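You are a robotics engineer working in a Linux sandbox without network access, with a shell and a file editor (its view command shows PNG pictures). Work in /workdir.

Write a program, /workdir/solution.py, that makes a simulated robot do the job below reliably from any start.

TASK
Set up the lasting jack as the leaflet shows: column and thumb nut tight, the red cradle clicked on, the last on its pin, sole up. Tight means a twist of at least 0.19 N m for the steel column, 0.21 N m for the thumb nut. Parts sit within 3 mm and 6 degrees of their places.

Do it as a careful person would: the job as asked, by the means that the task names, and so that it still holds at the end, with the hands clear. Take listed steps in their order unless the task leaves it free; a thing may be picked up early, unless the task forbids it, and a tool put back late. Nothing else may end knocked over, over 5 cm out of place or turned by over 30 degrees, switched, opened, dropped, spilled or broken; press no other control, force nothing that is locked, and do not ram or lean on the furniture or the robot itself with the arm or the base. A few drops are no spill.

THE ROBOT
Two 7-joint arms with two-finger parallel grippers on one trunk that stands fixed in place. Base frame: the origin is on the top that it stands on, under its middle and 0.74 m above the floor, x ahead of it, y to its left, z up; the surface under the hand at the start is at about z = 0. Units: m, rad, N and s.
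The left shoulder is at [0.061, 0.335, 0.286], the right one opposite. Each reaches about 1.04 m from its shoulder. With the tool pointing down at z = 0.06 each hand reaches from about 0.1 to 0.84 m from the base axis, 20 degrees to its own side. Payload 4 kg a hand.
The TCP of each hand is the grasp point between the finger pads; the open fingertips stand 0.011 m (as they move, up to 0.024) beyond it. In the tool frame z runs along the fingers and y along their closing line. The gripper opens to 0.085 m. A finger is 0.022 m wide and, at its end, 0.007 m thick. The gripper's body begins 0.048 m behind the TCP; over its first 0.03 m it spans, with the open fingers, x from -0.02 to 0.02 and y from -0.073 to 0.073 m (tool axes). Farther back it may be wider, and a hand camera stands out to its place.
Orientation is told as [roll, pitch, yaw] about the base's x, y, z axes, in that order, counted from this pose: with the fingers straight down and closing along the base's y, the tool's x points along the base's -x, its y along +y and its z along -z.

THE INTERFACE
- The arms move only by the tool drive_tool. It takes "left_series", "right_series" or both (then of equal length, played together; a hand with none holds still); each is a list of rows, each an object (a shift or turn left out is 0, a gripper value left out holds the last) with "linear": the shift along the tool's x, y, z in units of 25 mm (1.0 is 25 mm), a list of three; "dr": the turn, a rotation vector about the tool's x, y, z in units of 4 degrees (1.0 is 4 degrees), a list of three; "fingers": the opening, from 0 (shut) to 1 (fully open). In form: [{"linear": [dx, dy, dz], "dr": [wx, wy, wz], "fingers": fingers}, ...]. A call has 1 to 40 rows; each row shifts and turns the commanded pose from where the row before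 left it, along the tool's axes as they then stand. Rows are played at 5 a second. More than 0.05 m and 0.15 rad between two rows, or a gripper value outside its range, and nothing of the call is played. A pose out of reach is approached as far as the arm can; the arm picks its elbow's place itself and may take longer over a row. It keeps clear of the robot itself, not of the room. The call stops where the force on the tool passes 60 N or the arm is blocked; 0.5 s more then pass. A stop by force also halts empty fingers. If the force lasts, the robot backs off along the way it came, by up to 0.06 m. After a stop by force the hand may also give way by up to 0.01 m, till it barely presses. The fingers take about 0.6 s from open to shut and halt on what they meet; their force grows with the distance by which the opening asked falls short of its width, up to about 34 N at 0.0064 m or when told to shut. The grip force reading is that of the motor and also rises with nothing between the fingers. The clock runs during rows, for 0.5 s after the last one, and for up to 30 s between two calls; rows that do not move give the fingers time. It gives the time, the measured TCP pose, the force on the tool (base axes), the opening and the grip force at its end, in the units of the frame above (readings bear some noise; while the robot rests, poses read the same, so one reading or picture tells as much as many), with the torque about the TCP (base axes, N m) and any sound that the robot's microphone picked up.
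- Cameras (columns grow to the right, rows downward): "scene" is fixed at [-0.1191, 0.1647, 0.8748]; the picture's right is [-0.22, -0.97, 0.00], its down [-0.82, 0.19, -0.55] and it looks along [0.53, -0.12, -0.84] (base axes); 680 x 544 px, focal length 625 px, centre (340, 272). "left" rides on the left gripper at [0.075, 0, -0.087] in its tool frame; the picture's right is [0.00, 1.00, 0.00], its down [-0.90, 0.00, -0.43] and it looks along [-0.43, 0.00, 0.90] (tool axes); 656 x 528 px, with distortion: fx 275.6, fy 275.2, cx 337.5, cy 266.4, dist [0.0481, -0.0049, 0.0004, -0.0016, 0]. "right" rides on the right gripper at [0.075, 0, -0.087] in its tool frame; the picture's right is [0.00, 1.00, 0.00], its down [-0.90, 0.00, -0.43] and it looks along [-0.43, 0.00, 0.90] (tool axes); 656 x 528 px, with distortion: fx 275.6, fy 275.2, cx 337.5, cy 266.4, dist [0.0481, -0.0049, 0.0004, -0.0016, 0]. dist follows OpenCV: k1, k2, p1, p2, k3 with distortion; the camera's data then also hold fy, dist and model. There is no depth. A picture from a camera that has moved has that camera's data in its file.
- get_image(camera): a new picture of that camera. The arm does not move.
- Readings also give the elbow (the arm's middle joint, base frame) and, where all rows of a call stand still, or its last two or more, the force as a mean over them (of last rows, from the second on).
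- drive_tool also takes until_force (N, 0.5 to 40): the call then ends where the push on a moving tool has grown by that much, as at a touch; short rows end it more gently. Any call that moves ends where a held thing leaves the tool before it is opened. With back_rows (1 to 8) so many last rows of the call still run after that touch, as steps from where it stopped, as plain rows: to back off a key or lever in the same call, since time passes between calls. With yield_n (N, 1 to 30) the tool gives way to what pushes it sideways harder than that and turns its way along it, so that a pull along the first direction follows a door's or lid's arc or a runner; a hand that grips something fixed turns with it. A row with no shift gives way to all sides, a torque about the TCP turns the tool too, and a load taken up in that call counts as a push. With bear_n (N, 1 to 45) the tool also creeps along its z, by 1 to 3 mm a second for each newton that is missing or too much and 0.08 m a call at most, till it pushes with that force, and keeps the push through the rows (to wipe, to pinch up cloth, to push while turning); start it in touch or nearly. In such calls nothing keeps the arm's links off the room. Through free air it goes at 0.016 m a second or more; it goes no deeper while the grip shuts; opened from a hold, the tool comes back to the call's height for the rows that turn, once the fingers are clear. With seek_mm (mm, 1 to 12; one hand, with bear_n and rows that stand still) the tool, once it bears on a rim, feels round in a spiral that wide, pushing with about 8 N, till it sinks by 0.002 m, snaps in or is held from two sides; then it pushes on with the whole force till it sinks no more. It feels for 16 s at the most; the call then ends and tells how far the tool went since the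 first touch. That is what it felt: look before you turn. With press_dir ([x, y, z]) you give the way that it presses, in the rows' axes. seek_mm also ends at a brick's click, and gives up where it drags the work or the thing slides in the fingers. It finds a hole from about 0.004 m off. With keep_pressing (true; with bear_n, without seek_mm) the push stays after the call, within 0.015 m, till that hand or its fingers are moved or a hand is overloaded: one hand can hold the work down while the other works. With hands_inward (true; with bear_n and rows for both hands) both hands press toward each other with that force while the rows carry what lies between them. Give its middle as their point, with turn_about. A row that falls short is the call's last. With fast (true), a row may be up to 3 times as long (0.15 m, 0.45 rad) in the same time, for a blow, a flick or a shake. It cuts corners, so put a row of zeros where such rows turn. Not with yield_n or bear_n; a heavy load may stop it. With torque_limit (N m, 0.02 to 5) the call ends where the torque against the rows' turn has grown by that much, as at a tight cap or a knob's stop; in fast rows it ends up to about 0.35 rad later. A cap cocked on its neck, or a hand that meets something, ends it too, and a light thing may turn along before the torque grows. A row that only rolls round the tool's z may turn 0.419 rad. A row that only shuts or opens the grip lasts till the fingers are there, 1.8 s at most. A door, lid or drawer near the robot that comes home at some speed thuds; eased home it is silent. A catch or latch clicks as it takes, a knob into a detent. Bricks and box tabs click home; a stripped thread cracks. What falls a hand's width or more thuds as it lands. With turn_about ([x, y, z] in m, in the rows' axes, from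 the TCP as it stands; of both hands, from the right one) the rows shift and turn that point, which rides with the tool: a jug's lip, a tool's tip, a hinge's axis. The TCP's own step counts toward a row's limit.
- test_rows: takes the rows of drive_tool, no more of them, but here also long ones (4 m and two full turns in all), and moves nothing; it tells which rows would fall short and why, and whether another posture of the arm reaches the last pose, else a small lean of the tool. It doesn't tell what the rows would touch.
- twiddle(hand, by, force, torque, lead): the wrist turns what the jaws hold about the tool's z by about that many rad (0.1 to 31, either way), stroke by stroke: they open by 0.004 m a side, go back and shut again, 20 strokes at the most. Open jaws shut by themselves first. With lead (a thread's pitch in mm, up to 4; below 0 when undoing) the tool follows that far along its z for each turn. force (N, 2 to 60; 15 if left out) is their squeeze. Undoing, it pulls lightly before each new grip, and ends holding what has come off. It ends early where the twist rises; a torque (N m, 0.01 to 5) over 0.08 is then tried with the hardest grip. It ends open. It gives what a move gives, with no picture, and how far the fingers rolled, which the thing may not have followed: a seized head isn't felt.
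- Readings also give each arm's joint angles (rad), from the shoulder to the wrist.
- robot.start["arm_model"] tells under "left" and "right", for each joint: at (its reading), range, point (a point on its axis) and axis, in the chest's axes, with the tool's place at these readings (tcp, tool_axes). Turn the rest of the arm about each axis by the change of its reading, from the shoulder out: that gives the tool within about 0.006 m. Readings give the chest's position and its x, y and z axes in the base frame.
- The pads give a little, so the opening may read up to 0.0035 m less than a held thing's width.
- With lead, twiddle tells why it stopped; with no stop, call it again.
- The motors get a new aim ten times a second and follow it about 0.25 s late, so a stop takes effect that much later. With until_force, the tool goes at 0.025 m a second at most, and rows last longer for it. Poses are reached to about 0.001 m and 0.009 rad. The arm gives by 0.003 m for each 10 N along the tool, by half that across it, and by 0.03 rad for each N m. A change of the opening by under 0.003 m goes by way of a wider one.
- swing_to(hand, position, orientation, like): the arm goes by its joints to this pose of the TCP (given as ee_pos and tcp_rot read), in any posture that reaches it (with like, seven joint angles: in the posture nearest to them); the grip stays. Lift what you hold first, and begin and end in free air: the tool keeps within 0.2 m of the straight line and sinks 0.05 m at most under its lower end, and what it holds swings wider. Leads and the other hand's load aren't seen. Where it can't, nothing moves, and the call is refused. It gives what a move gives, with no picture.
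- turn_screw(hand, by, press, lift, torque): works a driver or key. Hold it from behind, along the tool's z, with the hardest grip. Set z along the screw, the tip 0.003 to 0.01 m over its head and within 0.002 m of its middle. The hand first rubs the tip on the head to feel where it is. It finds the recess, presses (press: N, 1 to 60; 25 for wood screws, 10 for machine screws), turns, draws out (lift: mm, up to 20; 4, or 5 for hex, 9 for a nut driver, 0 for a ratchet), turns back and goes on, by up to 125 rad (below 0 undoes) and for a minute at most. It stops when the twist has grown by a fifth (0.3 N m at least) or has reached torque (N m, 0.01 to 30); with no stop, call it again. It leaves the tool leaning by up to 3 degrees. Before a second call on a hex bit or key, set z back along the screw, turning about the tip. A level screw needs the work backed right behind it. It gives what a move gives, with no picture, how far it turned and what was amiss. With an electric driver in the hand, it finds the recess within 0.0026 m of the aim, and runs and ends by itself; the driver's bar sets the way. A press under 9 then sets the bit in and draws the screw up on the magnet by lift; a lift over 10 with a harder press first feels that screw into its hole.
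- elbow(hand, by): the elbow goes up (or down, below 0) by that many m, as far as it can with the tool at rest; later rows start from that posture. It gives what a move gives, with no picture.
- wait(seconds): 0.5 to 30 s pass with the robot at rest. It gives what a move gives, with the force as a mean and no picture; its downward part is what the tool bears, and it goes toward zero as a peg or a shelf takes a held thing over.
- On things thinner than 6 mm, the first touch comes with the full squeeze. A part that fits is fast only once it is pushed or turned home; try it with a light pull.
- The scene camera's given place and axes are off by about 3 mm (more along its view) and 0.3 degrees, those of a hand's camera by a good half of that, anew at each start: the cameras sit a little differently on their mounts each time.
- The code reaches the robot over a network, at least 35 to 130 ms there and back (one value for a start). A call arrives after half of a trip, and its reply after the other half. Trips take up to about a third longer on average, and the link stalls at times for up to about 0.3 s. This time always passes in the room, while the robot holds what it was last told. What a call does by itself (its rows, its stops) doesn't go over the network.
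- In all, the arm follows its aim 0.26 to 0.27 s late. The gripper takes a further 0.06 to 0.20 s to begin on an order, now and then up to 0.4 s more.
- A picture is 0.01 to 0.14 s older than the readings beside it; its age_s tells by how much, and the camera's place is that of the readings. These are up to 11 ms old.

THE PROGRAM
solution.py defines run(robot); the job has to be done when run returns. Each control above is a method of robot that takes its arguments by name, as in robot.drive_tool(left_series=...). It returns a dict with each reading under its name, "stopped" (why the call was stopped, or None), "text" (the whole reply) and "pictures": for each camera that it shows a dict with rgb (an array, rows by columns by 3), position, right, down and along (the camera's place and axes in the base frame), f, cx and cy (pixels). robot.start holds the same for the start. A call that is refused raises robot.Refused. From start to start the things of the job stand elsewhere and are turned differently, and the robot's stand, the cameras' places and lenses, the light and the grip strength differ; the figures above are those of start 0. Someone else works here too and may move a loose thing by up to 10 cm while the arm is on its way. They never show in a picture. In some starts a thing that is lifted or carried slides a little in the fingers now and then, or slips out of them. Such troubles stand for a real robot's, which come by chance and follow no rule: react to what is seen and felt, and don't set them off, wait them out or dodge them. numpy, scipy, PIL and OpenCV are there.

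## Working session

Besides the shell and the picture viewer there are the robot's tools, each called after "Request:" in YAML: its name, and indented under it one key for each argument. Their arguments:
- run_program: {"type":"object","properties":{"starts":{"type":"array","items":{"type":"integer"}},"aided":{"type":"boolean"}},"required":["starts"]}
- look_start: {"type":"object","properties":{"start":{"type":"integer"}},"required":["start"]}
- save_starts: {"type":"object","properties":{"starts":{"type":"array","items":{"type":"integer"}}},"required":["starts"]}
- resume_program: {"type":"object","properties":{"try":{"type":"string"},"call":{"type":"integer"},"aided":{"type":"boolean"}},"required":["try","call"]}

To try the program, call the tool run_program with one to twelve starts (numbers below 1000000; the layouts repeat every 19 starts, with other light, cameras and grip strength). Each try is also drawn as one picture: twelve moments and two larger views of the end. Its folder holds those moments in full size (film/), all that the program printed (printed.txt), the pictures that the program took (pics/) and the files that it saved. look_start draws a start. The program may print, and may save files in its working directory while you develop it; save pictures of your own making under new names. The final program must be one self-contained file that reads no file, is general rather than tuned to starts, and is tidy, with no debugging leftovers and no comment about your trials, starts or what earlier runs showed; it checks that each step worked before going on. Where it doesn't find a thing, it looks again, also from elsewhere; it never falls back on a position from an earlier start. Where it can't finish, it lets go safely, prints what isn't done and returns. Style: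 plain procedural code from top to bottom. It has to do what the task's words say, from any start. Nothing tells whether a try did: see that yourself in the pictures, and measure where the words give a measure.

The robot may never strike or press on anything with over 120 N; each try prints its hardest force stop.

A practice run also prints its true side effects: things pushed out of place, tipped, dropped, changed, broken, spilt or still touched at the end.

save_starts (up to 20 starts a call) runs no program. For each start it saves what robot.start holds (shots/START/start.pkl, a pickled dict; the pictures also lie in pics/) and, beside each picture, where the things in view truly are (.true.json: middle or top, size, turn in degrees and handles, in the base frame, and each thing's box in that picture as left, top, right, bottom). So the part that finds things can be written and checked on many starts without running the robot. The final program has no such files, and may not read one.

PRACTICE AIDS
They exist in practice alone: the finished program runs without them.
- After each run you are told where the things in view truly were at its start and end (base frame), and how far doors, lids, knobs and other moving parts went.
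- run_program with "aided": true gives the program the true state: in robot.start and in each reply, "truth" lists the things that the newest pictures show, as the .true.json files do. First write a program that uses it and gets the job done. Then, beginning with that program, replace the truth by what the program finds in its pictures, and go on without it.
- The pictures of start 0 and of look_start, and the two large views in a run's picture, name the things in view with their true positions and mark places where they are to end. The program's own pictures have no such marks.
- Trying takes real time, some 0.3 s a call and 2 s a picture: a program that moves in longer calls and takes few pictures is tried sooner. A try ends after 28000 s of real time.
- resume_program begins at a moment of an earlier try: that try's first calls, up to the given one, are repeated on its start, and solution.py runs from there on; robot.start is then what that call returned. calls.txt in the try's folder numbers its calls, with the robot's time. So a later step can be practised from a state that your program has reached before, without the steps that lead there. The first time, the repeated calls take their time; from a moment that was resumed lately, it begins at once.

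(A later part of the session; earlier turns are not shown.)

```bash
cd /workdir && cat src/f_job.py
```

```text
# ---------------------------------------------------------------- handling the parts

def go_in(hand, goal, grip):
    """Brings the open fingers round a part, gently."""
    set_fingers(hand, spread_for(grip))
    if not (settle(hand, backed(goal, 0.035), 0.001) and settle(hand, goal, 0.0006)):
        glide(hand, backed(goal, HOVER))
        raise Trouble(f"the fingers met something on their way to the {grip['name']}")


def close_on(hand, grip, T):
    """Shuts the fingers on the part at T and notes how they hold it."""
    set_fingers(hand, 0)
    found = opening(hand)
    if not -0.006 < found - grip["width"] < 0.003 + 0.08 * grip["width"]:
        set_fingers(hand, spread_for(grip))
        glide(hand, backed(tool(hand), HOVER))
        raise Trouble(f"the fingers closed to {found * 1000:.0f} mm, which is not the {grip['name']}")
    # The pads turn and centre the part; only what lies along them stays as it was.
    off = inverse(T @ grip["grasp"]) @ tool(hand)
    along_pads = pose(off[:3, 3] * (1, 0, 1), turn_between(np.eye(4), off) * (0, 1, 0))
    HELD[hand] = dict(grip, grasp=grip["grasp"] @ along_pads)


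def rise(hand, most=0.2):
    """Lifts the hand straight up until it and its load are clear of their neighbours."""
    T, q, balls, packed = tool(hand), joints(hand), obstacles(hand), carried_boxes(hand)
    height = 0.04
    for higher in np.arange(0.04, most, 0.02):
        q = drivable(hand, q, [raised(T, higher)], packed, balls, -1)
        if q is None:
            break
        height = higher
        if arm_gap(hand, q, packed, balls) > 0.022:
            break
    lift(hand, height)


def lift(hand, height):
    """Lifts the held part, but leaves it where it is if it is caught."""
    stopped = glide(hand, raised(tool(hand), height), until_force=14)
    check_hold(hand)
    if stopped:
        name = HELD[hand]["name"]
        let_go(hand)
        lose(name)
        raise Trouble(f"the {name} did not come free")


def pick_up(hand, grip, q):
    """Lifts a part after a last look at it and at its neighbours."""
    name = grip["name"]
    ready(hand)
    travel(hand, q)
    picture = take_picture(hand)
    T, worth = best_fit(name, WHERE[name], [picture])
    shifted = gap(T, WHERE[name]) > 0.004 or apart(T, WHERE[name]) > 0.1
    if worth < (0.5 if shifted else 0.42 if len(SETBACKS) < 3 else 0.3):
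        lose(name)
    else:
        WHERE[name] = T
    review([picture], name)
    if shifted or MISSING:
        raise Trouble(f"the {' and the '.join(MISSING) or name} did not lie as expected")
    try:
        go_in(hand, T @ grip["grasp"], grip)
        close_on(hand, grip, T)
    except Trouble:
        lose(name)
        raise
    del WHERE[name]
    rise(hand)


def check_grasp(hand, others=(), doubt=False):
    """Looks whether the part has slid in the fingers; one camera judges depth poorly, so in doubt two are used."""
    name, axes = HELD[hand]["name"], tool(hand)[:3, :3]
    pictures = [take_picture(hand), *others]
    check_hold(hand)
    before = held_pose(hand)
    spread = (0.005, 0.002, 0.005, 0.08, 0.1, 0.05) if name == "last" else (0.004, 0.0003, 0.004, 0.01, 0.06, 0.01)

    def change(T, picture):
        view = inverse(camera_pose(picture))
        places = [pixels(picture, apply(view @ pose_, MODEL[name]["skin"])) for pose_ in (before, T)]
        return np.linalg.norm(places[0] - places[1], axis=1).mean()

    if not others:
        after, worth = best_fit(name, before, pictures, spread, axes)
        if not doubt and name not in ("slide", "last") and worth > 0.45 and change(after, pictures[0]) < 2.5:
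            return
        pictures += look_at_load(hand)
        park(OTHER[hand])
    fits = [best_fit(name, before, pictures, spread, axes)]
    for swivel in (0.25, -0.25, 0.5, -0.5, 0.8, -0.8, 1.2, -1.2) if fits[0][1] < 0.45 else ():
        turned = tool(hand) @ pose(turn=(0, swivel, 0)) @ inverse(HELD[hand]["grasp"])
        fits.append(best_fit(name, turned, pictures, spread, axes))
    after, worth = max(fits[:1] + [f for f in fits[1:] if f[1] > 0.55],
                       key=lambda f: sum(agreement(name, f[0], [picture]) for picture in pictures))
    if len(pictures) == 1:
        slid = worth > 0.5 and change(after, pictures[0]) > 2.5
    else:
        slid = worth > SURE and (name == "last" or change(after, pictures[0]) > 2.5 or change(after, pictures[1]) > 1.2)
    if slid:
        HELD[hand]["grasp"] = inverse(after) @ tool(hand)


def let_go(hand):
    """Opens the fingers a little and draws the hand back."""
    WHERE[HELD[hand]["name"]] = held_pose(hand)
    set_fingers(hand, spread_for(HELD.pop(hand)))
    glide(hand, backed(tool(hand), HOVER))


def put_down(hand, rest=np.eye(4), useful=lambda T: True):
    """Sets the held part on a free place of the bench, resting in this way if it can."""
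    park(OTHER[hand])
    grip = HELD[hand]
    name, near = grip["name"], tool(hand)[:3, 3]
    others = resting_poses(name) + [lowered(name, held_pose(hand))]
    found = putting(hand, grip, near, rest, useful)
    for drop, other in product((0.0, 0.01, 0.03), others):
        found = found or putting(hand, grip, near, other, spots=20, drop=drop)
    if found is None:
        raise Trouble(f"there is no place to put the {name} down")
    T, q = found
    travel(hand, q)
    check_grasp(hand)
    if settle(hand, raised(T, 0.012) @ grip["grasp"], 0.001):
        glide(hand, raised(T, -0.006) @ grip["grasp"], 0.002, until_force=4)
    check_hold(hand)
    let_go(hand)
    WHERE[name] = pose(WHERE[name][:3, 3] * (1, 1, 0)) @ lowered(name, T)


def meet(giver, takes):
    """Brings the empty hand before the held part, with a free way in to one of these grips; gives that grip."""
    taker, name = OTHER[giver], HELD[giver]["name"]
    for _ in range(3):
        found = meeting(giver, HELD[giver], takes)
        if found is None:
            break
        q_give, q_take, take = found
        travel(giver, q_give)
        if opening(taker) < OPEN - 0.003:
            set_fingers(taker, OPEN)
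        travel(taker, q_take)
        check_grasp(giver, [take_picture(taker)])
        goal, fingers = held_pose(giver) @ take["grasp"], spread_hand(take)
        q = drivable(taker, joints(taker), [backed(goal, 0.035)], fingers, obstacles(taker), -0.001)
        if q is not None and drivable(taker, q, [goal], fingers, obstacles(taker, (name,)), -0.001) is not None:
            return take
        park(taker)
    raise Trouble(f"there is no room to pass the {name} from hand to hand")


def pass_over(giver, takes):
    """Hands the held part to the other hand, which takes it with one of these grips."""
    taker, take = OTHER[giver], meet(giver, takes)
    T = held_pose(giver)
    go_in(taker, T @ take["grasp"], take)
    check_hold(giver)
    close_on(taker, take, T)
    set_fingers(giver, spread_for(HELD.pop(giver)))
    glide(giver, backed(tool(giver), HOVER))
    check_grasp(taker, [take_picture(giver)])
    park(giver)


def nudge(name, plan):
    """Pushes a part along the bench with shut fingers and looks where it has come to lie."""
    hand, (start, end, away) = plan["hand"], plan["nudge"]
    ready(hand)
    set_fingers(hand, 0)
    travel(hand, plan["q"])
    if settle(hand, start, 0.001):
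        glide(hand, end, until_force=6)
    glide(hand, pose(tool(hand)[:3, 3] - end[:3, 3]) @ away)
    lose(name)
    search(name)


def fetch(name):
    """Gets the part into a hand that can fit it, and tells which."""
    # A part that keeps eluding the fingers may not lie as it seems; a push settles it anew.
    plan = len(SETBACKS) in (8, 12) and nudging(name)
    if plan:
        nudge(name, plan)
    for _ in range(5):
        plan = plan_for(name)
        hand = plan["hand"]
        if "nudge" in plan:
            nudge(name, plan)
            continue
        pick_up(hand, plan["grip"], plan["q"])
        if "takes" in plan:
            pass_over(hand, plan["takes"])
            hand = OTHER[hand]
        if "rest" not in plan:
            return hand
        put_down(hand, plan["rest"], plan.get("useful", lambda T: True))
    raise Trouble(f"the {name} could not be brought into a hand the right way")


def free_hands():
    """After a setback: puts down what is still held, and opens and lifts the empty hands."""
    for hand in sorted(HANDS, key=HELD.__contains__):
        check_hold(hand)
        if hand in HELD:
            put_down(hand)
        elif tool(hand)[2, 3] < 0.3:
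            set_fingers(hand, max(opening(hand), 0.03))
            goal = raised(tool(hand), max(0.0, 0.2 - tool(hand)[2, 3]))
            if drivable(hand, joints(hand), [goal], carried_boxes(hand), obstacles(hand), 0.002) is not None:
                glide(hand, goal)


# ---------------------------------------------------------------- fitting the parts

SEATED = 0.0028  # how far above its seat a part may be seen and count as home


def off_seat(name, T):
    """How far a pose is beside and above the part's seat, and by what angle it is turned from it."""
    shift = centre(name, T) - centre(name, seat(name))
    if MODEL[name]["round"]:
        angle = np.arccos(np.clip(T[2, 2], -1, 1))
    else:
        angle = min(apart(T, seat(name) @ turn) for turn in symmetries(name))
    return np.linalg.norm(shift[:2]), shift[2], angle


def started(name, T, height):
    """Whether the part at T is in line with its seat and less than this height above it."""
    beside, above, angle = off_seat(name, T)
    return beside < 0.0025 and -0.004 < above < height and angle < 0.08


def insert(hand, target):
    """Lowers the held part onto its stud or into its hole, as far as it slides."""
    name, planned = HELD[hand]["name"], tool(hand)
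    stop = THREAD[name][0] if name in THREAD else 0.0
    # The cradle is pressed home afterwards, and the last sinks the rest of the way by its own weight.
    enough, leeway = {"cradle": (ENTRY[name] - 0.002, 0.001), "last": (0.004, 0.006)}.get(name, (stop + 0.0015, 0.001))

    def above():
        check_hold(hand)
        return off_seat(name, held_pose(hand))[1]

    for width in (0, 3, 5, 7):
        if name == "last" and (width or SETBACKS):
            confirm("pin", [])  # lifting the last off it may have drawn it out
        check_grasp(hand, doubt=width > 0)
        grasp = HELD[hand]["grasp"]
        if apart(target @ grasp, planned) > 0.25:
            raise Trouble(f"the {name} has turned in the fingers")
        if settle(hand, raised(target, ENTRY[name] + 0.004) @ grasp):
            glide(hand, raised(target, stop - 0.003) @ grasp, 0.003, until_force=4)
        if above() > enough and (width or above() < ENTRY[name] - 0.003):
            drive(hand, [{}] * 10, bear_n=10, seek_mm=max(width, 2), press_dir=(-tool(hand)[2, :3]).tolist())
            check_grasp(hand)
        if above() < enough + leeway:
            return
        lift(hand, max(0.01, ENTRY[name] + 0.025 - above()))
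    raise Trouble(f"the {name} did not go onto its place")


def take_in_place(name):
    """Grips a part that already sits on its stud or peg; gives the hand, its pose at the seat and the stroke."""
    for hand, grip in product(HANDS, grips(name, seat(name))[:1]):
        found = fitting(hand, grip)
        if found:
            target, q, stroke = found
            ready(hand)
            travel(hand, q)
            T = raised(target, off_seat(name, WHERE[name])[1])
            go_in(hand, T @ grip["grasp"], grip)
            close_on(hand, grip, T)
            del WHERE[name]
            return hand, target, stroke
    raise Trouble(f"no hand can reach the {name} on the jack")


def screw_down(hand, target, stroke):
    """Screws the held part home stroke by stroke; tells whether it bore the twist that counts as tight."""
    grip = HELD[hand]
    travel_left, pitch, tight = THREAD[grip["name"]]
    start = pointing(np.r_[target[:2, 3], tool(hand)[2, 3]], -UP, unit(tool(hand)[:3, 1] * (1, 1, 0)))
    lowest = start[2, 3] - min(travel_left, max(0.0, off_seat(grip["name"], held_pose(hand))[1]) + 0.001)
    snug = 0.12  # a twist that the free thread doesn't take

    def twist():
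        check_hold(hand)
        return READ[hand + "_ft_torque"][2]

    def reach_back():
        here = tool(hand)
        back = rows_between(here, here @ spin(turn_between(here, start)[2]), turn_step=0.4)
        drive(hand, [{"fingers": spread_for(grip) / OPEN}] + back + [{}] * 2)
        glide(hand, start)

    def run_down():
        """A quick stroke; tells whether it met resistance."""
        reach_back()
        end = backed(start, -0.0005 - pitch * stroke / (2 * np.pi)) @ spin(stroke)
        rows = [{"fingers": 0}] + rows_between(start, end, turn_step=0.35) + [{}]
        stopped = drive(hand, rows, torque_limit=0.25)["stopped"]
        start[2, 3] = max(lowest, start[2, 3] - pitch * abs(turn_between(start, tool(hand))[2]) / (2 * np.pi))
        return twist() > snug or stopped

    def tighten():
        """A stroke in small steps, from which the hand doesn't spring back; gives the most twist read at rest."""
        reach_back()
        set_fingers(hand, 0)
        most = 0.0
        for _ in range(9):
            if most < tight + 0.12:
                drive(hand, rows_between(start, start @ spin(0.085), turn_step=0.045) + [{}])
                most = max(most, twist())
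        return most

    borne = []
    for _ in range(int(1.5 * travel_left / pitch * 2 * np.pi / stroke) + 6):
        if borne and borne[-1] > snug or run_down():
            borne.append(tighten())
            if max(borne) > tight + 0.12 or sum(most > snug for most in borne) > 4:
                break
    return max(borne, default=0) > tight + 0.05


def clicked():
    """Whether the cradle was heard to snap on, and not to pop off since."""
    return [sound for sound in HEARD if sound in ("snap", "click", "pop")][-1:] not in ([], ["pop"])


def press_home(hand):
    """Presses the held cradle down until it has clicked; if it won't, takes it off for a fresh look."""
    for force in (10, 18, 26):
        drive(hand, [{}] * 6, bear_n=force, press_dir=(-tool(hand)[2, :3]).tolist())
        check_hold(hand)
        if clicked():
            return
    lift(hand, 0.04)
    put_down(hand)
    lose("cradle")
    raise Trouble("the cradle did not click on")


def confirm(name, pictures):
    """Checks in these pictures, and in more if need be, that the part sits at its place."""
    for attempt in range(4):
        # A view from above tells little about the height of the last.
        if attempt or not pictures or name == "last":
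            pictures += look_again(centre(name, seat(name)), 0.25, pictures, UP if len(pictures) == 1 else None)
        T, worth = on_its_way(name, pictures)
        if worth > SURE and started(name, T, SEATED):
            return
    if name in DONE:
        DONE.remove(name)
    lose(name)
    raise Trouble(f"the {name} is not seen at its place")


def fit(name):
    """Does one step of the leaflet and checks it."""
    for lost in sorted(MISSING, key=lambda other: other != name):
        search(lost)
    fastened = name in THREAD or name == "cradle"
    if not fastened and started(name, WHERE[name], SEATED):
        return
    if fastened and started(name, WHERE[name], ENTRY[name] - 0.001):
        hand, target, stroke = take_in_place(name)
    else:
        hand = fetch(name)
        found = fitting(hand, HELD[hand])
        if found is None:
            raise Trouble(f"the {hand} hand cannot bring the {name} to its place")
        target, q, stroke = found
        travel(hand, q)
        insert(hand, target)
    if name == "cradle":
        press_home(hand)
    try:
        tight = name not in THREAD or screw_down(hand, target, stroke)
    finally:
        if hand in HELD:
            let_go(hand)
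    WHERE[name] = seat(name)
    set_fingers(hand, OPEN)
    confirm(name, [take_picture(hand)])
    if not tight or name == "cradle" and not clicked():
        raise Trouble(f"the {name} is not fast yet")


def assemble():
    """Works through the steps in their order, with fresh attempts where one fails."""
    for _ in range(50):
        if "cradle" in DONE and not clicked():
            DONE.remove("cradle")
        name = next((name for name in ORDER if name not in DONE), None)
        if name is None or len(SETBACKS) > 15:
            return
        try:
            if SETBACKS:
                free_hands()
            fit(name)
            WHERE[name] = seat(name)
            DONE.append(name)
            SETBACKS.clear()
        except (Trouble, ValueError) as trouble:
            print(f"Setback: {trouble}.")
            SETBACKS.append(trouble)


def withdraw():
    """Leaves nothing in the hands and takes both arms away from the work."""
    for step, *arguments in ((free_hands,), (free_hands,), (park, "left"), (park, "right")):
        try:
            if step is park or HELD:
                step(*arguments)
        except Trouble as trouble:
            print(f"While withdrawing: {trouble}.")


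def run(robot):
    for state in (READ, MOUNT, ROOM, WHERE, HELD, MISSING, DONE, HEARD, SETBACKS):
        state.clear()
    LINK["robot"] = robot
    READ.update(robot.start)
    learn_arms(robot.start)
    ROOM["planes"] = np.array([np.r_[UP, 0]])
    try:
        survey()
        assemble()
    except Exception as trouble:  # whatever it is, the hands are still to be emptied and cleared
        print(f"Giving up: {trouble}.")
    withdraw()
    missing = [name for name in ORDER if name not in DONE]
    print(f"Not done: {', '.join(missing)}." if missing else "The jack is set up.")
```

```bash
cd /workdir && sed -n 290,312p runs/039_start102/log.txt | cut -c1-260; echo; sed -n 388,402p runs/039_start102/log.txt | cut -c1-260; echo; sed -n 890,910p runs/039_start102/log.txt | cut -c1-260
```

```text
      PIC v029
< find spacer [-100.8 -440.5 0.0] tilt 0.0 yaw -0.0 0.36 | err [854.2 -2467.5 731.5] true tilt 90 yaw 141.0 cpu 1.9
< on_its_way spacer 0.12 off seat [0.2 0.8 0.2] | err [1317.3 -1966.5 758.3] true tilt 90 yaw 141.0 cpu 0.0
   #156 879.8 swing r p[-172.4 -345.3 197.4] r[33.1 -22.0 -126.1] F[0.5, 0.7, 0.0] T[0.0, -0.02, -0.02] w84.9 g0 dq 0.06   
   #157 881.6 swing r p[-225.1 -338.5 136.0] r[50.7 -11.8 -125.6] F[-0.9, -0.5, 0.3] T[0.03, -0.03, 0.03] w84.9 g0 dq 0.04   
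   #158 882.6 drive r2 p[-225.0 -338.8 136.0] r[50.7 -11.8 -125.6] F[0.5, -0.4, -1.0] T[0.0, 0.0, 0.01] w84.9 g0   
   #159 882.6 get_i r  {'taken': ''} 
      TEXT ['taken']
      PIC v030
< find spacer [495.3 133.3 0.0] tilt 0.0 yaw 0.0 0.36 | err [1450.3 -1893.7 731.5] true tilt 90 yaw 141.0 cpu 2.2
< on_its_way spacer 0.12 off seat [0.2 0.8 0.2] | err [1317.3 -1966.5 758.3] true tilt 90 yaw 141.0 cpu 0.0
  fit spacer 0.36 moved [0.1 0.1 0.0] 0.0  | err [1450.4 -1893.5 731.5] true tilt 90 yaw 141.0
  fit spacer 0.36 moved [0.4 0.7 -0.6] 7.4  | err [1450.8 -1892.8 730.9] true tilt 90 yaw 141.0
< examine spacer [495.4 133.5 0.0] tilt 0.0 yaw 0.0 0.36 | err [1450.4 -1893.5 731.5] true tilt 90 yaw 141.0 cpu 0.2
< find spacer [-101.4 -439.9 0.0] tilt 0.0 yaw -0.0 0.29 | err [853.6 -2466.9 731.5] true tilt 90 yaw 141.0 cpu 2.2
< on_its_way spacer 0.12 off seat [0.2 0.8 0.2] | err [1317.3 -1966.5 758.3] true tilt 90 yaw 141.0 cpu 0.1
!! travel TROUBLE there is no free way for the right arm
!! search TROUBLE there is no free way for the right arm
!! fit TROUBLE there is no free way for the right arm
> free_hands  
   #160 898.5 drive r3 p[-225.1 -338.8 136.0] r[50.7 -11.8 -125.6] F[0.4, 0.0, 0.1] T[0.03, 0.0, 0.0] w84.9 g0   
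   #161 900.5 drive r7 p[-224.8 -339.6 200.0] r[50.7 -11.8 -125.6] F[1.3, -0.5, 0.0] T[0.0, 0.0, 0.0] w84.9 g0   
< free_hands  cpu 0.0

   #203 975.4 swing r p[78.9 -180.8 223.5] r[-3.9 -17.7 -119.9] F[0.4, 0.5, 0.0] T[0.01, 0.01, -0.03] w84.9 g0 dq 0.11   
   #204 978.1 swing r p[97.6 -185.9 377.7] r[-3.2 -46.5 -18.1] F[0.8, -0.1, 0.6] T[0.02, -0.03, 0.0] w85.3 g0 dq 0.19 OFFPOSTURE like [ 1.74 -0.   -0.46  1.95  0.41  1.9   0.59] got [ 1.54  0.   -0.65  1.95  0.42  1.9   0.59]   
   #205 980.6 swing r p[-102.9 -203.1 354.6] r[-30.8 -14.5 38.5] F[-0.3, -0.3, 0.2] T[0.01, -0.02, 0.0] w84.9 g0 dq 0.07   
   #206 985.7 swing r p[-201.5 -314.4 120.8] r[-18.2 49.2 111.4] F[-0.1, 1.3, -1.4] T[0.01, 0.01, 0.0] w84.9 g0 dq 0.11   
   #207 986.7 drive r2 p[-201.6 -314.2 121.0] r[-18.2 49.1 111.4] F[-0.1, 0.0, 0.1] T[0.01, -0.01, -0.06] w84.9 g0   
   #208 986.7 get_i r  {'taken': ''} 
      TEXT ['taken']
      PIC v042
< find spacer [-88.8 -437.1 0.0] tilt 0.0 yaw -0.0 0.27 | err [866.2 -2464.1 731.5] true tilt 90 yaw 141.0 cpu 1.9
< on_its_way spacer 0.13 off seat [0.2 12.4 0.3] | err [1317.1 -1966.8 769.9] true tilt 90 yaw 141.0 cpu 0.1
!! travel TROUBLE there is no free way for the right arm
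!! search TROUBLE there is no free way for the right arm
!! fit TROUBLE there is no free way for the right arm
> free_hands  
   #209 999.9 drive r3 p[-201.6 -314.2 120.9] r[-18.2 49.1 111.4] F[-0.6, -0.3, -0.1] T[0.02, 0.02, 0.0] w84.9 g0   

< find spacer [562.8 -436.4 12.8] tilt 90.0 yaw -177.4 0.43 | err [1517.6 -2458.9 739.8] true tilt 90 yaw 141.0 cpu 2.1
< on_its_way spacer 0.17 off seat [0.1 8.5 0.1] | err [1317.4 -1966.7 766.0] true tilt 90 yaw 141.0 cpu 0.1
< find spacer [519.7 -430.1 12.8] tilt 90.0 yaw 14.2 0.42 | err [1475.8 -2461.5 739.8] true tilt 90 yaw 141.0 cpu 2.2
< on_its_way spacer 0.17 off seat [0.1 8.5 0.1] | err [1317.4 -1966.7 766.0] true tilt 90 yaw 141.0 cpu 0.1
< find spacer [-91.2 -437.5 0.0] tilt 0.0 yaw 0.0 0.28 | err [863.8 -2464.5 731.5] true tilt 90 yaw 141.0 cpu 2.3
< on_its_way spacer 0.17 off seat [0.1 8.5 0.1] | err [1317.4 -1966.7 766.0] true tilt 90 yaw 141.0 cpu 0.1
!! travel TROUBLE there is no free way for the right arm
!! search TROUBLE there is no free way for the right arm
!! fit TROUBLE there is no free way for the right arm
> free_hands  
   #459 1637.5 drive r3 p[-138.8 -314.2 120.9] r[-18.0 49.2 111.7] F[-0.4, -0.3, 0.2] T[0.0, 0.02, -0.03] w84.7 g0   
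   #460 1639.5 drive r7 p[-137.9 -315.2 200.5] r[-17.9 49.2 111.7] F[0.1, -0.5, -0.3] T[-0.02, 0.0, 0.02] w84.7 g0   
< free_hands  cpu 0.0
> fit =========== spacer 
> search spacer 
!! travel TROUBLE there is no free way for the right arm
!! search TROUBLE there is no free way for the right arm
!! fit TROUBLE there is no free way for the right arm
> free_hands  
   #461 1652.8 drive r3 p[-137.9 -315.2 200.4] r[-18.0 49.2 111.7] F[0.6, 0.1, 0.5] T[-0.01, -0.04, 0.06] w84.7 g0   
   #462 1654.2 drive r4 p[-137.8 -315.2 200.4] r[-18.0 49.2 111.7] F[-0.5, 0.4, 0.1] T[-0.03, 0.0, 0.0] w84.7 g0   
```

```bash
cd /workdir && cat src/c_see.py
```

```text
# ---------------------------------------------------------------- pictures

CAMERA_AT = np.array([0.075, 0.0, -0.087])
CAMERA_AXES = pose(turn=(0, -np.arctan2(0.4305, 0.9026), 0)) @ spin(np.pi / 2)


def take_picture(camera):
    """A picture with its camera's data, with the parts of it that the robot hides marked."""
    if camera in HANDS:
        drive(camera, [{}] * 2)
    given = call("get_image", camera=camera)["pictures"][camera]
    axes = squared_up(np.column_stack([given["right"], given["down"], given["along"]]))
    place = pose(given["position"], axes)
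    if camera in HANDS:
        place[:3, 3] = tool(camera)[:3, 3] + axes @ CAMERA_AXES[:3, :3].T @ CAMERA_AT
    rgb = cv2.GaussianBlur(given["rgb"].astype(np.float32), (0, 0), 0.7) + 4
    picture = dict(camera=camera, place=place, rgb=rgb, maps={}, bend=np.array(given.get("dist", np.zeros(5))),
                   focal=np.array([given["f"], given.get("fy", given["f"])]),
                   middle=np.array([given["cx"], given["cy"]]))

    red, green, blue = cv2.split(np.log(rgb[::4, ::4]))
    woody = (np.abs(red - green - 0.3) < 0.16) & (np.abs(green - blue - 0.36) < 0.2) & (green > 3.7)
    if woody.mean() > 0.15 or (camera, "wood") not in ROOM:
        ROOM[camera, "wood"] = np.median(rgb[::4, ::4][woody], 0) if woody.any() else np.array([125, 96, 70])
    picture["wood"] = ROOM[camera, "wood"]

    picture["hidden"] = np.zeros(rgb.shape[:2], np.uint8)
    hide_robot(picture)
    return picture


def hide_robot(picture):
    """Marks the robot in the picture, except where it is only the background of a brightly coloured load."""
    view = inverse(picture["place"])
    loads = [centre(grip["name"], held_pose(hand)) for hand, grip in HELD.items()
             if MODEL[grip["name"]]["colour"] not in ("steel", "black")]
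    depth = np.linalg.norm(apply(view, loads[0])) + 0.02 if loads else np.inf
    balls = np.vstack([stand_balls()] + [limb_balls(forward(hand, joints(hand))[1]) for hand in HANDS])
    pieces = [point + 1.08 * radius * GLOBE for point, radius in zip(apply(view, balls[:, :3]), balls[:, 3])
              if point[2] > 0.3 * np.linalg.norm(point)]
    pieces += [apply(view @ tool(hand) @ box, LATTICE * (np.array(half) + 0.7 * padding))
               for hand in HANDS for box, half, padding in hand_boxes(opening(hand))]
    for piece in pieces:
        cover(picture, piece[np.linalg.norm(piece, axis=1) < depth])


LATTICE = np.reshape(np.meshgrid(*[np.linspace(-1, 1, 7)] * 3), (3, -1)).T
SQUARE = LATTICE[LATTICE[:, 2] == 0, :2]
GLOBE = unit(LATTICE[np.abs(LATTICE).max(1) == 1][::3])


def cover(picture, local):
    """Marks as hidden what lies within the outline of these points (in the camera's frame)."""
    local = local[(local[:, 2] > 0.4 * np.linalg.norm(local, axis=1)) & (local[:, 2] > 0.012)]
    if len(local) > 2:
        cv2.fillConvexPoly(picture["hidden"], cv2.convexHull(pixels(picture, local).round().astype(np.int32)), 1)


def screened(picture, pieces=()):
    """The picture with the leaflet and these pieces, each a cloud of points, marked as hidden too."""
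    picture = dict(picture, hidden=picture["hidden"].copy())
    if "leaflet" in WHERE:
        pieces = [*pieces, apply(WHERE["leaflet"], MODEL["leaflet"]["cloud"] * (1.02, 1.04, 1.02))]
    for piece in pieces:
        cover(picture, apply(inverse(camera_pose(picture)), piece))
    return picture


def camera_pose(picture):
    return picture["place"] @ MOUNT.get(picture["camera"], np.eye(4))


def pixels(picture, local):
    """Where points of the camera's frame appear."""
    depth = np.maximum(local[..., 2], 0.3 * np.linalg.norm(local, axis=-1))
    x, y = local[..., 0] / depth, local[..., 1] / depth
    k1, k2, p1, p2, k3 = picture["bend"]
    r2 = x * x + y * y
    grow = 1 + r2 * (k1 + r2 * (k2 + r2 * k3))
    bent = [x * grow + 2 * p1 * x * y + p2 * (r2 + 2 * x * x), y * grow + p1 * (r2 + 2 * y * y) + 2 * p2 * x * y]
    return np.stack(bent, -1) * picture["focal"] + picture["middle"]


def seen_at(picture, pixel, height):
    """The point at this height that a pixel shows, or None."""
    flat = cv2.undistortPoints(np.reshape((pixel - picture["middle"]) / picture["focal"], (1, 1, 2)),
                               np.eye(3), picture["bend"]).ravel()
    C = camera_pose(picture)
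    ray = C[:3, :3] @ np.r_[flat, 1]
    return C[:3, 3] + ray * (height - C[2, 3]) / ray[2] if ray[2] < -0.2 else None


def sample(image, at, outside=0.0):
    shape = at.shape[:-1] + image.shape[2:]
    if not at.size:
        return np.zeros(shape, np.float32)
    flat = np.reshape(at, (-1, at.shape[-2], 2)).astype(np.float32)
    return cv2.remap(image, flat, None, cv2.INTER_LINEAR, borderValue=outside).reshape(shape)


def shown(picture, at):
    return sample(picture["hidden"], at, outside=1) == 0


def ramp(value, low, high):
    return np.clip((value - low) / (high - low), 0, 1)


def colour_map(picture, colour):
    """How much each pixel looks like a material, judged against the bench's wood."""
    if colour not in picture["maps"]:
        red, light, blue = cv2.split(np.log(picture["rgb"] / picture["wood"]).astype(np.float32))
        redder, yellower = red - light, light - blue
        colder = -redder - yellower
        picture["maps"][colour] = {
            "wood": lambda: ramp(np.abs(redder), 0.2, 0.1) * ramp(np.abs(yellower), 0.3, 0.15),
            "pine": lambda: ramp(light - cv2.blur(light, (15, 15)), -0.15, -0.4) * ramp(np.abs(redder), 0.3, 0.2),
            "green": lambda: ramp(redder, -0.15, -0.3) * ramp(yellower, -0.05, 0.2),
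            "red": lambda: ramp(redder, 0.2, 0.5) * ramp(yellower, 0.3, 0.1),
            "brass": lambda: ramp(yellower - 0.8 * redder, 0.12, 0.35) * ramp(redder, -0.27, -0.17),
            "blue": lambda: ramp(colder, 0.65, 0.85),
            "steel": lambda: ramp(colder, 0.22, 0.42) * ramp(colder, 0.85, 0.7) * ramp(light, -0.8, -0.5),
            "black": lambda: ramp(colder, 0.85, 0.72) * np.maximum(
                ramp(light, -0.1, -0.35) * ramp(colder, 0.15, 0.35),
                ramp(light, -0.9, -1.25) * ramp(colder, -0.35, -0.2)),
        }[colour]()
    return picture["maps"][colour]


# ---------------------------------------------------------------- matching a model to pictures

def unhidden(model, points, eye, front):
    """Which points the model's own faces leave in sight of the eye."""
    corners = model["corners"][front]
    u_side, v_side, to_eye = corners[:, 1] - corners[:, 0], corners[:, 2] - corners[:, 0], eye - corners[:, 0]
    rays = points - eye
    det = rays @ np.cross(v_side, u_side).T + 1e-30
    lever = np.cross(to_eye, u_side)
    u, v = rays @ np.cross(v_side, to_eye).T / det, rays @ lever.T / det
    along = (v_side * lever).sum(1) / det
    limit = 1 - 0.0007 / np.linalg.norm(rays, axis=1)
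    return ~((u >= 0) & (v >= 0) & (u + v <= 1) & (along > 0) & (along < limit[:, None])).any(1)


def outline(model, picture, placed):
    """The edge samples in sight when the model stands at `placed` in the camera's frame.

    Gives their numbers, pixels and normals in the picture, and which faces are turned to the camera.
    """
    eye = inverse(placed)[:3, 3]
    front = (model["normals"] * (eye - model["corners"][:, 0])).sum(1) > 0
    one, two = front[model["pair"].T]
    index = np.flatnonzero((one != two) | (one & model["crease"]))
    index = index[unhidden(model, model["edge"][index], eye, front)]
    at = pixels(picture, apply(placed, model["edge"][index]))
    along = unit(pixels(picture, apply(placed, model["edge"][index] + 1e-4 * model["tangent"][index])) - at)
    return index, at, np.c_[-along[:, 1], along[:, 0]], front


def edge_offsets(picture, at, normals, reach):
    """How far along its normal each point is from the likeliest edge, and how clear that edge is."""
    steps = np.arange(-reach - 1, reach + 1.01, 0.5)
    profile = sample(picture["rgb"], at[:, None] + normals[:, None] * steps[:, None]) / picture["wood"][1]
    slope = np.linalg.norm(profile[:, 2:] - profile[:, :-2], axis=2)
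    steps = steps[2:-2]
    peak = (slope[:, 1:-1] >= slope[:, :-2]) & (slope[:, 1:-1] >= slope[:, 2:])
    best = np.argmax(np.sqrt(slope[:, 1:-1]) * peak * np.exp(-(steps / reach) ** 2), 1)
    row = np.arange(len(at))
    before, top, after = slope[row, best], slope[row, best + 1], slope[row, best + 2]
    finer = np.clip(0.5 * (before - after) / np.minimum(before - 2 * top + after, -1e-9), -0.5, 0.5)
    return steps[best] + 0.5 * finer, ramp(top * peak[row, best], 0.03, 0.11)


def fit_edges(name, pictures, placed, spread, reaches):
    """The values x that lay the model's edges on those of the pictures.

    placed(x, picture) is the model's pose in the camera's frame; x is expected within `spread` of zero.
    """
    model, spread = MODEL[name], np.array(spread, float)
    x = np.zeros(len(spread))
    for reach in reaches:
        slopes, misses, weights = [], [], []
        for picture in pictures:
            index, at, normals, _ = outline(model, picture, placed(x, picture))
            keep = shown(picture, at + 2 * normals) & shown(picture, at - 2 * normals)
            if keep.sum() < 5:
                continue
            points, at, normals = model["edge"][index[keep]], at[keep], normals[keep]
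            offsets, clear = edge_offsets(picture, at, normals, reach)
            moved = [pixels(picture, apply(placed(x + step, picture), points)) for step in 1e-5 * np.eye(len(x))]
            slopes.append(((np.array(moved) - at) * normals).sum(2).T / 1e-5)
            misses.append(offsets)
            weights.append(clear * (0.2 if picture["camera"] == "scene" else 1))
        if not slopes:
            break
        J, miss, weight = np.vstack(slopes), np.concatenate(misses), np.concatenate(weights)
        step = np.zeros(len(x))
        for scale in (1.0, 0.5, 0.3, 0.3):
            w = weight / (1 + ((miss - J @ step) / (scale * reach)) ** 2) / reach
            step = np.linalg.solve(J.T * w @ J + np.diag(spread ** -2.0), J.T * w @ miss - x / spread ** 2)
        x = x + step
    return x


ON_BENCH = (0.02, 0.02, 1e-5, 1e-5, 1e-5, 0.2)
LOOSE = (0.01, 0.01, 0.004, 0.08, 0.08, 0.1)


def refine(name, T, pictures, spread=ON_BENCH, reaches=(5, 3, 2, 1.5), axes=np.eye(3)):
    """The pose near T that fits the pictures best; `spread` is its freedom along and about the axes."""
    pivot = pose(centre(name, T), axes)

    def moved(x):
        return pivot @ pose(x[:3], x[3:]) @ inverse(pivot) @ T

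    fitted = moved(fit_edges(name, pictures, lambda x, p: inverse(camera_pose(p)) @ moved(x), spread, reaches))
    return fitted @ spin(-turn_between(T, fitted)[2]) if MODEL[name]["round"] else fitted


def probes(name, T, picture):
    """Pixels that should have the part's colour, pixels beside them that should not, and its edges."""
    model = MODEL[name]
    placed = inverse(camera_pose(picture)) @ T
    index, at, normals, front = outline(model, picture, placed)
    # Upright steel faces mirror the bench, so only those turned upward show the steel's colour.
    painted = front & ((model["normals"] @ T[2, :3] > 0.4) | (model["colour"] != "steel"))
    skin = model["skin"][painted[model["on_face"]]][:150]
    skin = skin[unhidden(model, skin, inverse(placed)[:3, 3], front)]
    one, two = painted[model["pair"][index].T]
    beside = (at + normals * np.where(one, 2.5, -2.5)[:, None])[one != two]
    return pixels(picture, apply(placed, skin)), beside, at, normals


def colour_match(name, picture, inside, beside):
    """How well the colours agree with the probes; these may be stacked for many shifts."""
    image = colour_map(picture, MODEL[name]["colour"])
    means = []
    for at, doubt in ((inside, 0.0), (beside, 0.5)):
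        free = shown(picture, at)
        means.append(((sample(image, at) * free).sum(-1) + 3 * doubt) / (free.sum(-1) + 3))
    return means[0] * (1 - means[1])


def agreement(name, T, pictures):
    """How well the pictures bear out this pose, from 0 to 1."""
    total, weight = 0.0, 1e-9
    for picture in pictures:
        inside, beside, at, normals = probes(name, T, picture)
        free = shown(picture, at)
        if free.sum() < max(10, 0.25 * len(at)):
            continue
        offsets, clear = edge_offsets(picture, at[free], normals[free], 2.5)
        edges = np.mean(clear * ramp(np.abs(offsets), 1.8, 0.7))
        colours = edges if name == "holder" else colour_match(name, picture, inside, beside)
        share = free.mean() ** 2 / gap(camera_pose(picture), T) ** 2
        total, weight = total + share * np.sqrt(edges * colours), weight + share
    return total / weight


def best_fit(name, T, pictures, spread=ON_BENCH, axes=np.eye(3)):
    """Refines the pose and tries jumps from there, as edges can lock onto their neighbours; gives pose and worth."""
    def fitted(start):
        result = refine(name, start, pictures, spread, (7, 5, 3, 2, 1.5), axes)
        return result, agreement(name, result, pictures)

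    def jumps(start):
        found = [pose(size * axes[:, k]) for k in range(3) if spread[k] > 0.003 for size in (0.007, -0.007)]
        if spread is ON_BENCH and MODEL[name]["size"] > 0.1:
            # A long part may also have been matched end for end, or too far along.
            middle = pose(apply(start, MODEL[name]["boxes"][0][0][:3, 3]))
            found += [pose(size * start[:3, 0] * (1, 1, 0)) @ middle @ spin(turn) @ inverse(middle)
                      for size in (0, 0.017, -0.017) for turn in (0, np.pi) if size or turn]
        return [jump @ start for jump in found]

    best = fitted(T)
    for _ in range(3):
        if best[1] > 0.72:
            break
        other = max(map(fitted, jumps(best[0])), key=lambda f: f[1])
        if other[1] < best[1] + 0.03:
            break
        best = other
    return best


def free_fit(name, T, pictures):
    """Searches all orientations for a part that leans somewhere near T; gives its pose and how well that agrees."""
    model = MODEL[name]

    def shaken(start, turn, reach):
        """The pose turned at random and shifted to where most of its skin falls on its colour, with that share."""
        U = start @ pose(model["centre"], turn * RANDOM.normal(size=3)) @ pose(-model["centre"])
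        shifts = reach * model["size"] * LATTICE[::3]
        shares = 100 * np.minimum(0, shifts[:, 2] + apply(U, model["vertices"])[:, 2].min() + 0.003)
        skins = apply(U, model["skin"][:100]) + shifts[:, None]
        for picture in pictures:
            at = pixels(picture, apply(inverse(camera_pose(picture)), skins))
            shares += np.where(shown(picture, at), sample(colour_map(picture, model["colour"]), at), 0.3).mean(1)
        return pose(shifts[shares.argmax()]) @ U, shares.max()

    def best(fits, count):
        return sorted(fits, key=lambda f: -f[1])[:count]

    fits = best([shaken(T, 2.0, 0.3) for _ in range(2000)], 30)
    for turn, reach in ((0.25, 0.12), (0.12, 0.06), (0.06, 0.03)):
        fits = [best([f] + [shaken(f[0], turn, reach) for _ in range(15)], 1)[0] for f in fits]
    fits = [refine(name, U, pictures, LOOSE, (7, 5, 3, 2)) for U, _ in fits]
    fits = best([(U, agreement(name, U, pictures)) for U in fits], 3)
    return best([best_fit(name, U, pictures, LOOSE) for U, _ in fits], 1)[0]


def best_views(point, pictures, count):
    """The pictures that show the place from nearest."""
    ring = point + 0.015 * GLOBE[::6]
    rated = [(shown(p, pixels(p, apply(inverse(camera_pose(p)), ring))).mean()
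              / np.linalg.norm(camera_pose(p)[:3, 3] - point), i) for i, p in enumerate(pictures)]
    return [pictures[i] for worth, i in sorted(rated, reverse=True)[:count] if worth > 0.5]


def resting_poses(name):
    """The ways in which the part can lie on a flat top, the one it was set out in first."""
    model = MODEL[name]
    facets = ConvexHull(model["vertices"]).equations
    heights = -(facets[:, :3] @ model["centre"] + facets[:, 3])
    feet = model["centre"] + facets[:, :3] * heights[:, None]
    stable = (feet @ facets[:, :3].T + facets[:, 3]).max(1) < 2e-5
    # The spacer is the same both ways up, and the pin doesn't come to stand on its tip.
    poses, downs = [np.eye(4)], [-UP, UP] if name in ("spacer", "pin") else [-UP]
    for facet in facets[stable][np.argsort(heights[stable])]:
        n = facet[:3]
        if all(abs(n[2] - m[2]) > 0.1 if model["round"] else n @ m < 0.95 for m in downs):
            downs.append(n)
            axis = np.cross(n, -UP) if n[2] < 0.999 else np.array([1.0, 0, 0])
            poses.append(pose((0, 0, -facet[3]), unit(axis) * np.arccos(np.clip(-n[2], -1, 1))))
    return poses


def on_bench(point, border=0.0):
    if "bench" not in ROOM:
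        return True
    local = apply(inverse(WHERE["plate"]), point)[..., :2]
    return np.all((local > ROOM["bench"][0] + border) & (local < ROOM["bench"][1] - border), axis=-1)


def patches(name, pictures):
    """Patches that have the part's colour and about its size: the two clearest at each place."""
    model, found = MODEL[name], []
    # Known things of the same colour are left out; the rails and studs on the plate are of steel.
    alike = [apply(T @ box, LATTICE * half) for other, T in WHERE.items()
             for k, (box, half) in enumerate(MODEL[other]["boxes"])
             if other != name and ("steel" if other == "plate" and k else MODEL[other]["colour"]) == model["colour"]]
    # Shadows and rims are black too, but thin; they are pared off, as they may join on to the part.
    for picture, thin in product(pictures, (5, 9) if model["colour"] == "black" else (1,)):
        mask = (colour_map(picture, model["colour"]) > 0.5) & (screened(picture, alike)["hidden"] == 0)
        disc = cv2.getStructuringElement(cv2.MORPH_ELLIPSE, (thin, thin))
        mask = cv2.morphologyEx(mask.astype(np.uint8), cv2.MORPH_OPEN, disc)
        _, _, stats, middles = cv2.connectedComponentsWithStats(mask)
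        for (left, top, width, height, area), middle in zip(stats[1:], middles[1:]):
            point = seen_at(picture, middle, 0.015) if area > 8 else None
            if point is None or not on_bench(point, -0.01):
                continue
            scale = np.linalg.norm(point - camera_pose(picture)[:3, 3]) / picture["focal"][0]
            share = np.sqrt(area) * scale / model["size"]
            # The holder has the bench's colour; it gives itself away by its small dark hole.
            if 0.12 < share < 1.5 and (name != "holder" or share < 0.28 and area > 0.36 * max(width, height) ** 2):
                whole = shown(picture, (left - 2, top - 2) + (SQUARE + 1) / 2 * (width + 3, height + 3)).mean()
                found.append((whole ** 4 * np.sqrt(area), point, picture, middle))
    chosen = []
    for patch in sorted(found, key=lambda f: -f[0]):
        if sum(np.linalg.norm(patch[1] - other[1]) < 0.02 + 0.2 * model["size"] for other in chosen) < 2:
            chosen.append(patch)
    return [(picture, middle) for _, _, picture, middle in chosen]


def lying_at(picture, pixel, height):
    """The point that a pixel shows, if it is this high over the bench or over a flat top of the jack."""
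    for name in ("column", "nut", "slide", "plate"):
        if name in DONE or name == "plate" and "bench" in ROOM:
            box, half = MODEL[name]["boxes"][0]
            point = seen_at(picture, pixel, apply(WHERE[name] @ box, half * UP)[2] + height)
            if np.all(np.abs(apply(inverse(WHERE[name] @ box), point)[:2]) < half[:2] + 0.003):
                return point
    return seen_at(picture, pixel, height)


def guesses(name, picture, middle, rest):
    """Rough poses in which the part, resting so on the bench or on the plate, would make this patch; best first."""
    model, found = MODEL[name], []
    plain = model["round"] and abs(rest[2, 2]) > 0.99
    for yaw in [0] if plain else np.arange(0, np.pi / 2 if name == "holder" else 2 * np.pi, np.pi / 12):
        T = spin(yaw) @ rest
        up = model["normals"][model["on_face"]] @ T[2, :3] > (0.4 if model["colour"] == "steel" else -0.3)
        heart = apply(T, model["skin"][up].mean(0))
        point = (seen_at if name == "plate" else lying_at)(picture, middle, heart[2])
        T = pose(point - heart) @ T
        shift = np.zeros(2)
        if name == "holder":
            worth = agreement(name, T, [picture])
        else:
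            inside, beside, at, _ = probes(name, T, picture)
            for share in (0.2, 0.05):
                shifts = shift + SQUARE * share * np.ptp(at, axis=0).max()
                worths = colour_match(name, picture, inside + shifts[:, None], beside + shifts[:, None])
                worth, shift = worths.max(), shifts[worths.argmax()]
        moved = seen_at(picture, middle + shift, point[2])
        if moved is not None and worth > 0.15:
            found.append((worth, pose(moved - point) @ T))
    return [T for _, T in sorted(found, key=lambda f: -f[0])]


def find(name, pictures, rests=(np.eye(4),), ruled_out=()):
    """Searches the pictures for a part; gives its likeliest pose and how well that agrees."""
    def views_of(T):
        return best_views(centre(name, T), pictures, 3)

    def promise(T):
        if name == "holder":
            return agreement(name, T, views_of(T))
        return np.mean([colour_match(name, p, *probes(name, T, p)[:2]) for p in views_of(T)] or [0])

    def weighed(T, worth):
        """A spacer on its rim matches any dark strip when seen edge-on, so that counts for less."""
        return worth * (0.7 if name == "spacer" and abs(T[2, 2]) < 0.5 else 1)

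    fitted, places = [], patches(name, pictures)
    for rest in rests:
        rough = [T for picture, middle in places for T in guesses(name, picture, middle, rest)[:4]
                 if not taken(name, centre(name, T), ruled_out)]
        for T in sorted(rough, key=promise, reverse=True)[:10 if len(rests) == 1 else 4]:
            fitted.append(refine(name, T, views_of(T), ON_BENCH, (7, 5, 3, 2)))
    fitted = sorted(fitted, key=lambda T: weighed(T, agreement(name, T, views_of(T))), reverse=True)[:3]
    return max((best_fit(name, T, views_of(T)) for T in fitted), key=lambda f: weighed(*f), default=(None, 0.0))


def taken(name, point, ruled_out):
    """Whether this place is ruled out, or known to be filled by the robot's stand or another thing."""
    balls = np.vstack([stand_balls(), as_balls(np.reshape(ruled_out, (-1, 3)), 0.025)])
    return np.any(np.linalg.norm(balls[:, :3] - point, axis=1) < balls[:, 3] - 0.005) or any(
        np.all(np.abs(apply(inverse(T @ box), point)) < 0.8 * half)
        for other, T in WHERE.items() if other not in (name, "leaflet") for box, half in MODEL[other]["boxes"])


# ---------------------------------------------------------------- the bench

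def map_bench(pictures):
    """Finds the bench's edges, the leaflet and the wall behind it from where wood is seen; tells whether it did."""
    cell, plate = 0.005, WHERE["plate"]
    ticks = np.arange(-1, 1.001, cell)
    grid = apply(plate, np.stack(np.meshgrid(ticks, ticks, [0.0]), -1)[:, :, 0])
    wood = np.zeros(grid.shape[:2], np.float32)
    for picture in pictures:
        at = pixels(picture, apply(inverse(camera_pose(picture)), grid))
        wood = np.maximum(wood, sample(colour_map(picture, "wood"), at) * shown(picture, at))
    solid = cv2.morphologyEx((wood > 0.9).astype(np.uint8), cv2.MORPH_OPEN, np.ones((7, 7)))
    _, labels, stats, _ = cv2.connectedComponentsWithStats(solid)
    top = labels == 1 + np.argmax(stats[1:, 4])
    spans = [ticks[top.sum(axis) * cell > 0.2] for axis in (0, 1)]
    ROOM["bench"] = np.array([[span[0] for span in spans], [span[-1] for span in spans]])

    x, y = np.meshgrid(*[np.arange(-55, 56) * cell] * 2)
    best = (-np.inf, None)
    for yaw in np.radians(np.arange(-60, 61, 3)):
        across, deep = np.abs(x * np.cos(yaw) + y * np.sin(yaw)), y * np.cos(yaw) - x * np.sin(yaw)
        foot = (across < 0.21) & (deep > -0.096) & (deep < -0.03)
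        front = (across < 0.21) & (deep < -0.096) & (deep > -0.13)
        sides = (across > 0.21) & (across < 0.245) & (deep > -0.096) & (deep < -0.03)
        match = cv2.filter2D(wood, -1, (front / front.sum() + sides / sides.sum()) / 2 - foot / foot.sum())
        row, column = np.unravel_index(match.argmax(), match.shape)
        if match.max() > best[0]:
            best = (match.max(), plate @ pose((ticks[column], ticks[row], 0), (0, 0, yaw)))
    if best[0] < 0.55:
        return False
    WHERE["leaflet"] = refine("leaflet", best[1], pictures, (0.01, 0.01, 1e-5, 1e-5, 1e-5, 0.04))
    pictures[:] = map(screened, pictures)
    wall = -plate[:3, 1]
    ROOM["planes"] = np.array([np.r_[UP, 0], np.r_[wall, ROOM["bench"][1, 1] - wall @ plate[:3, 3]]])
    return True
```

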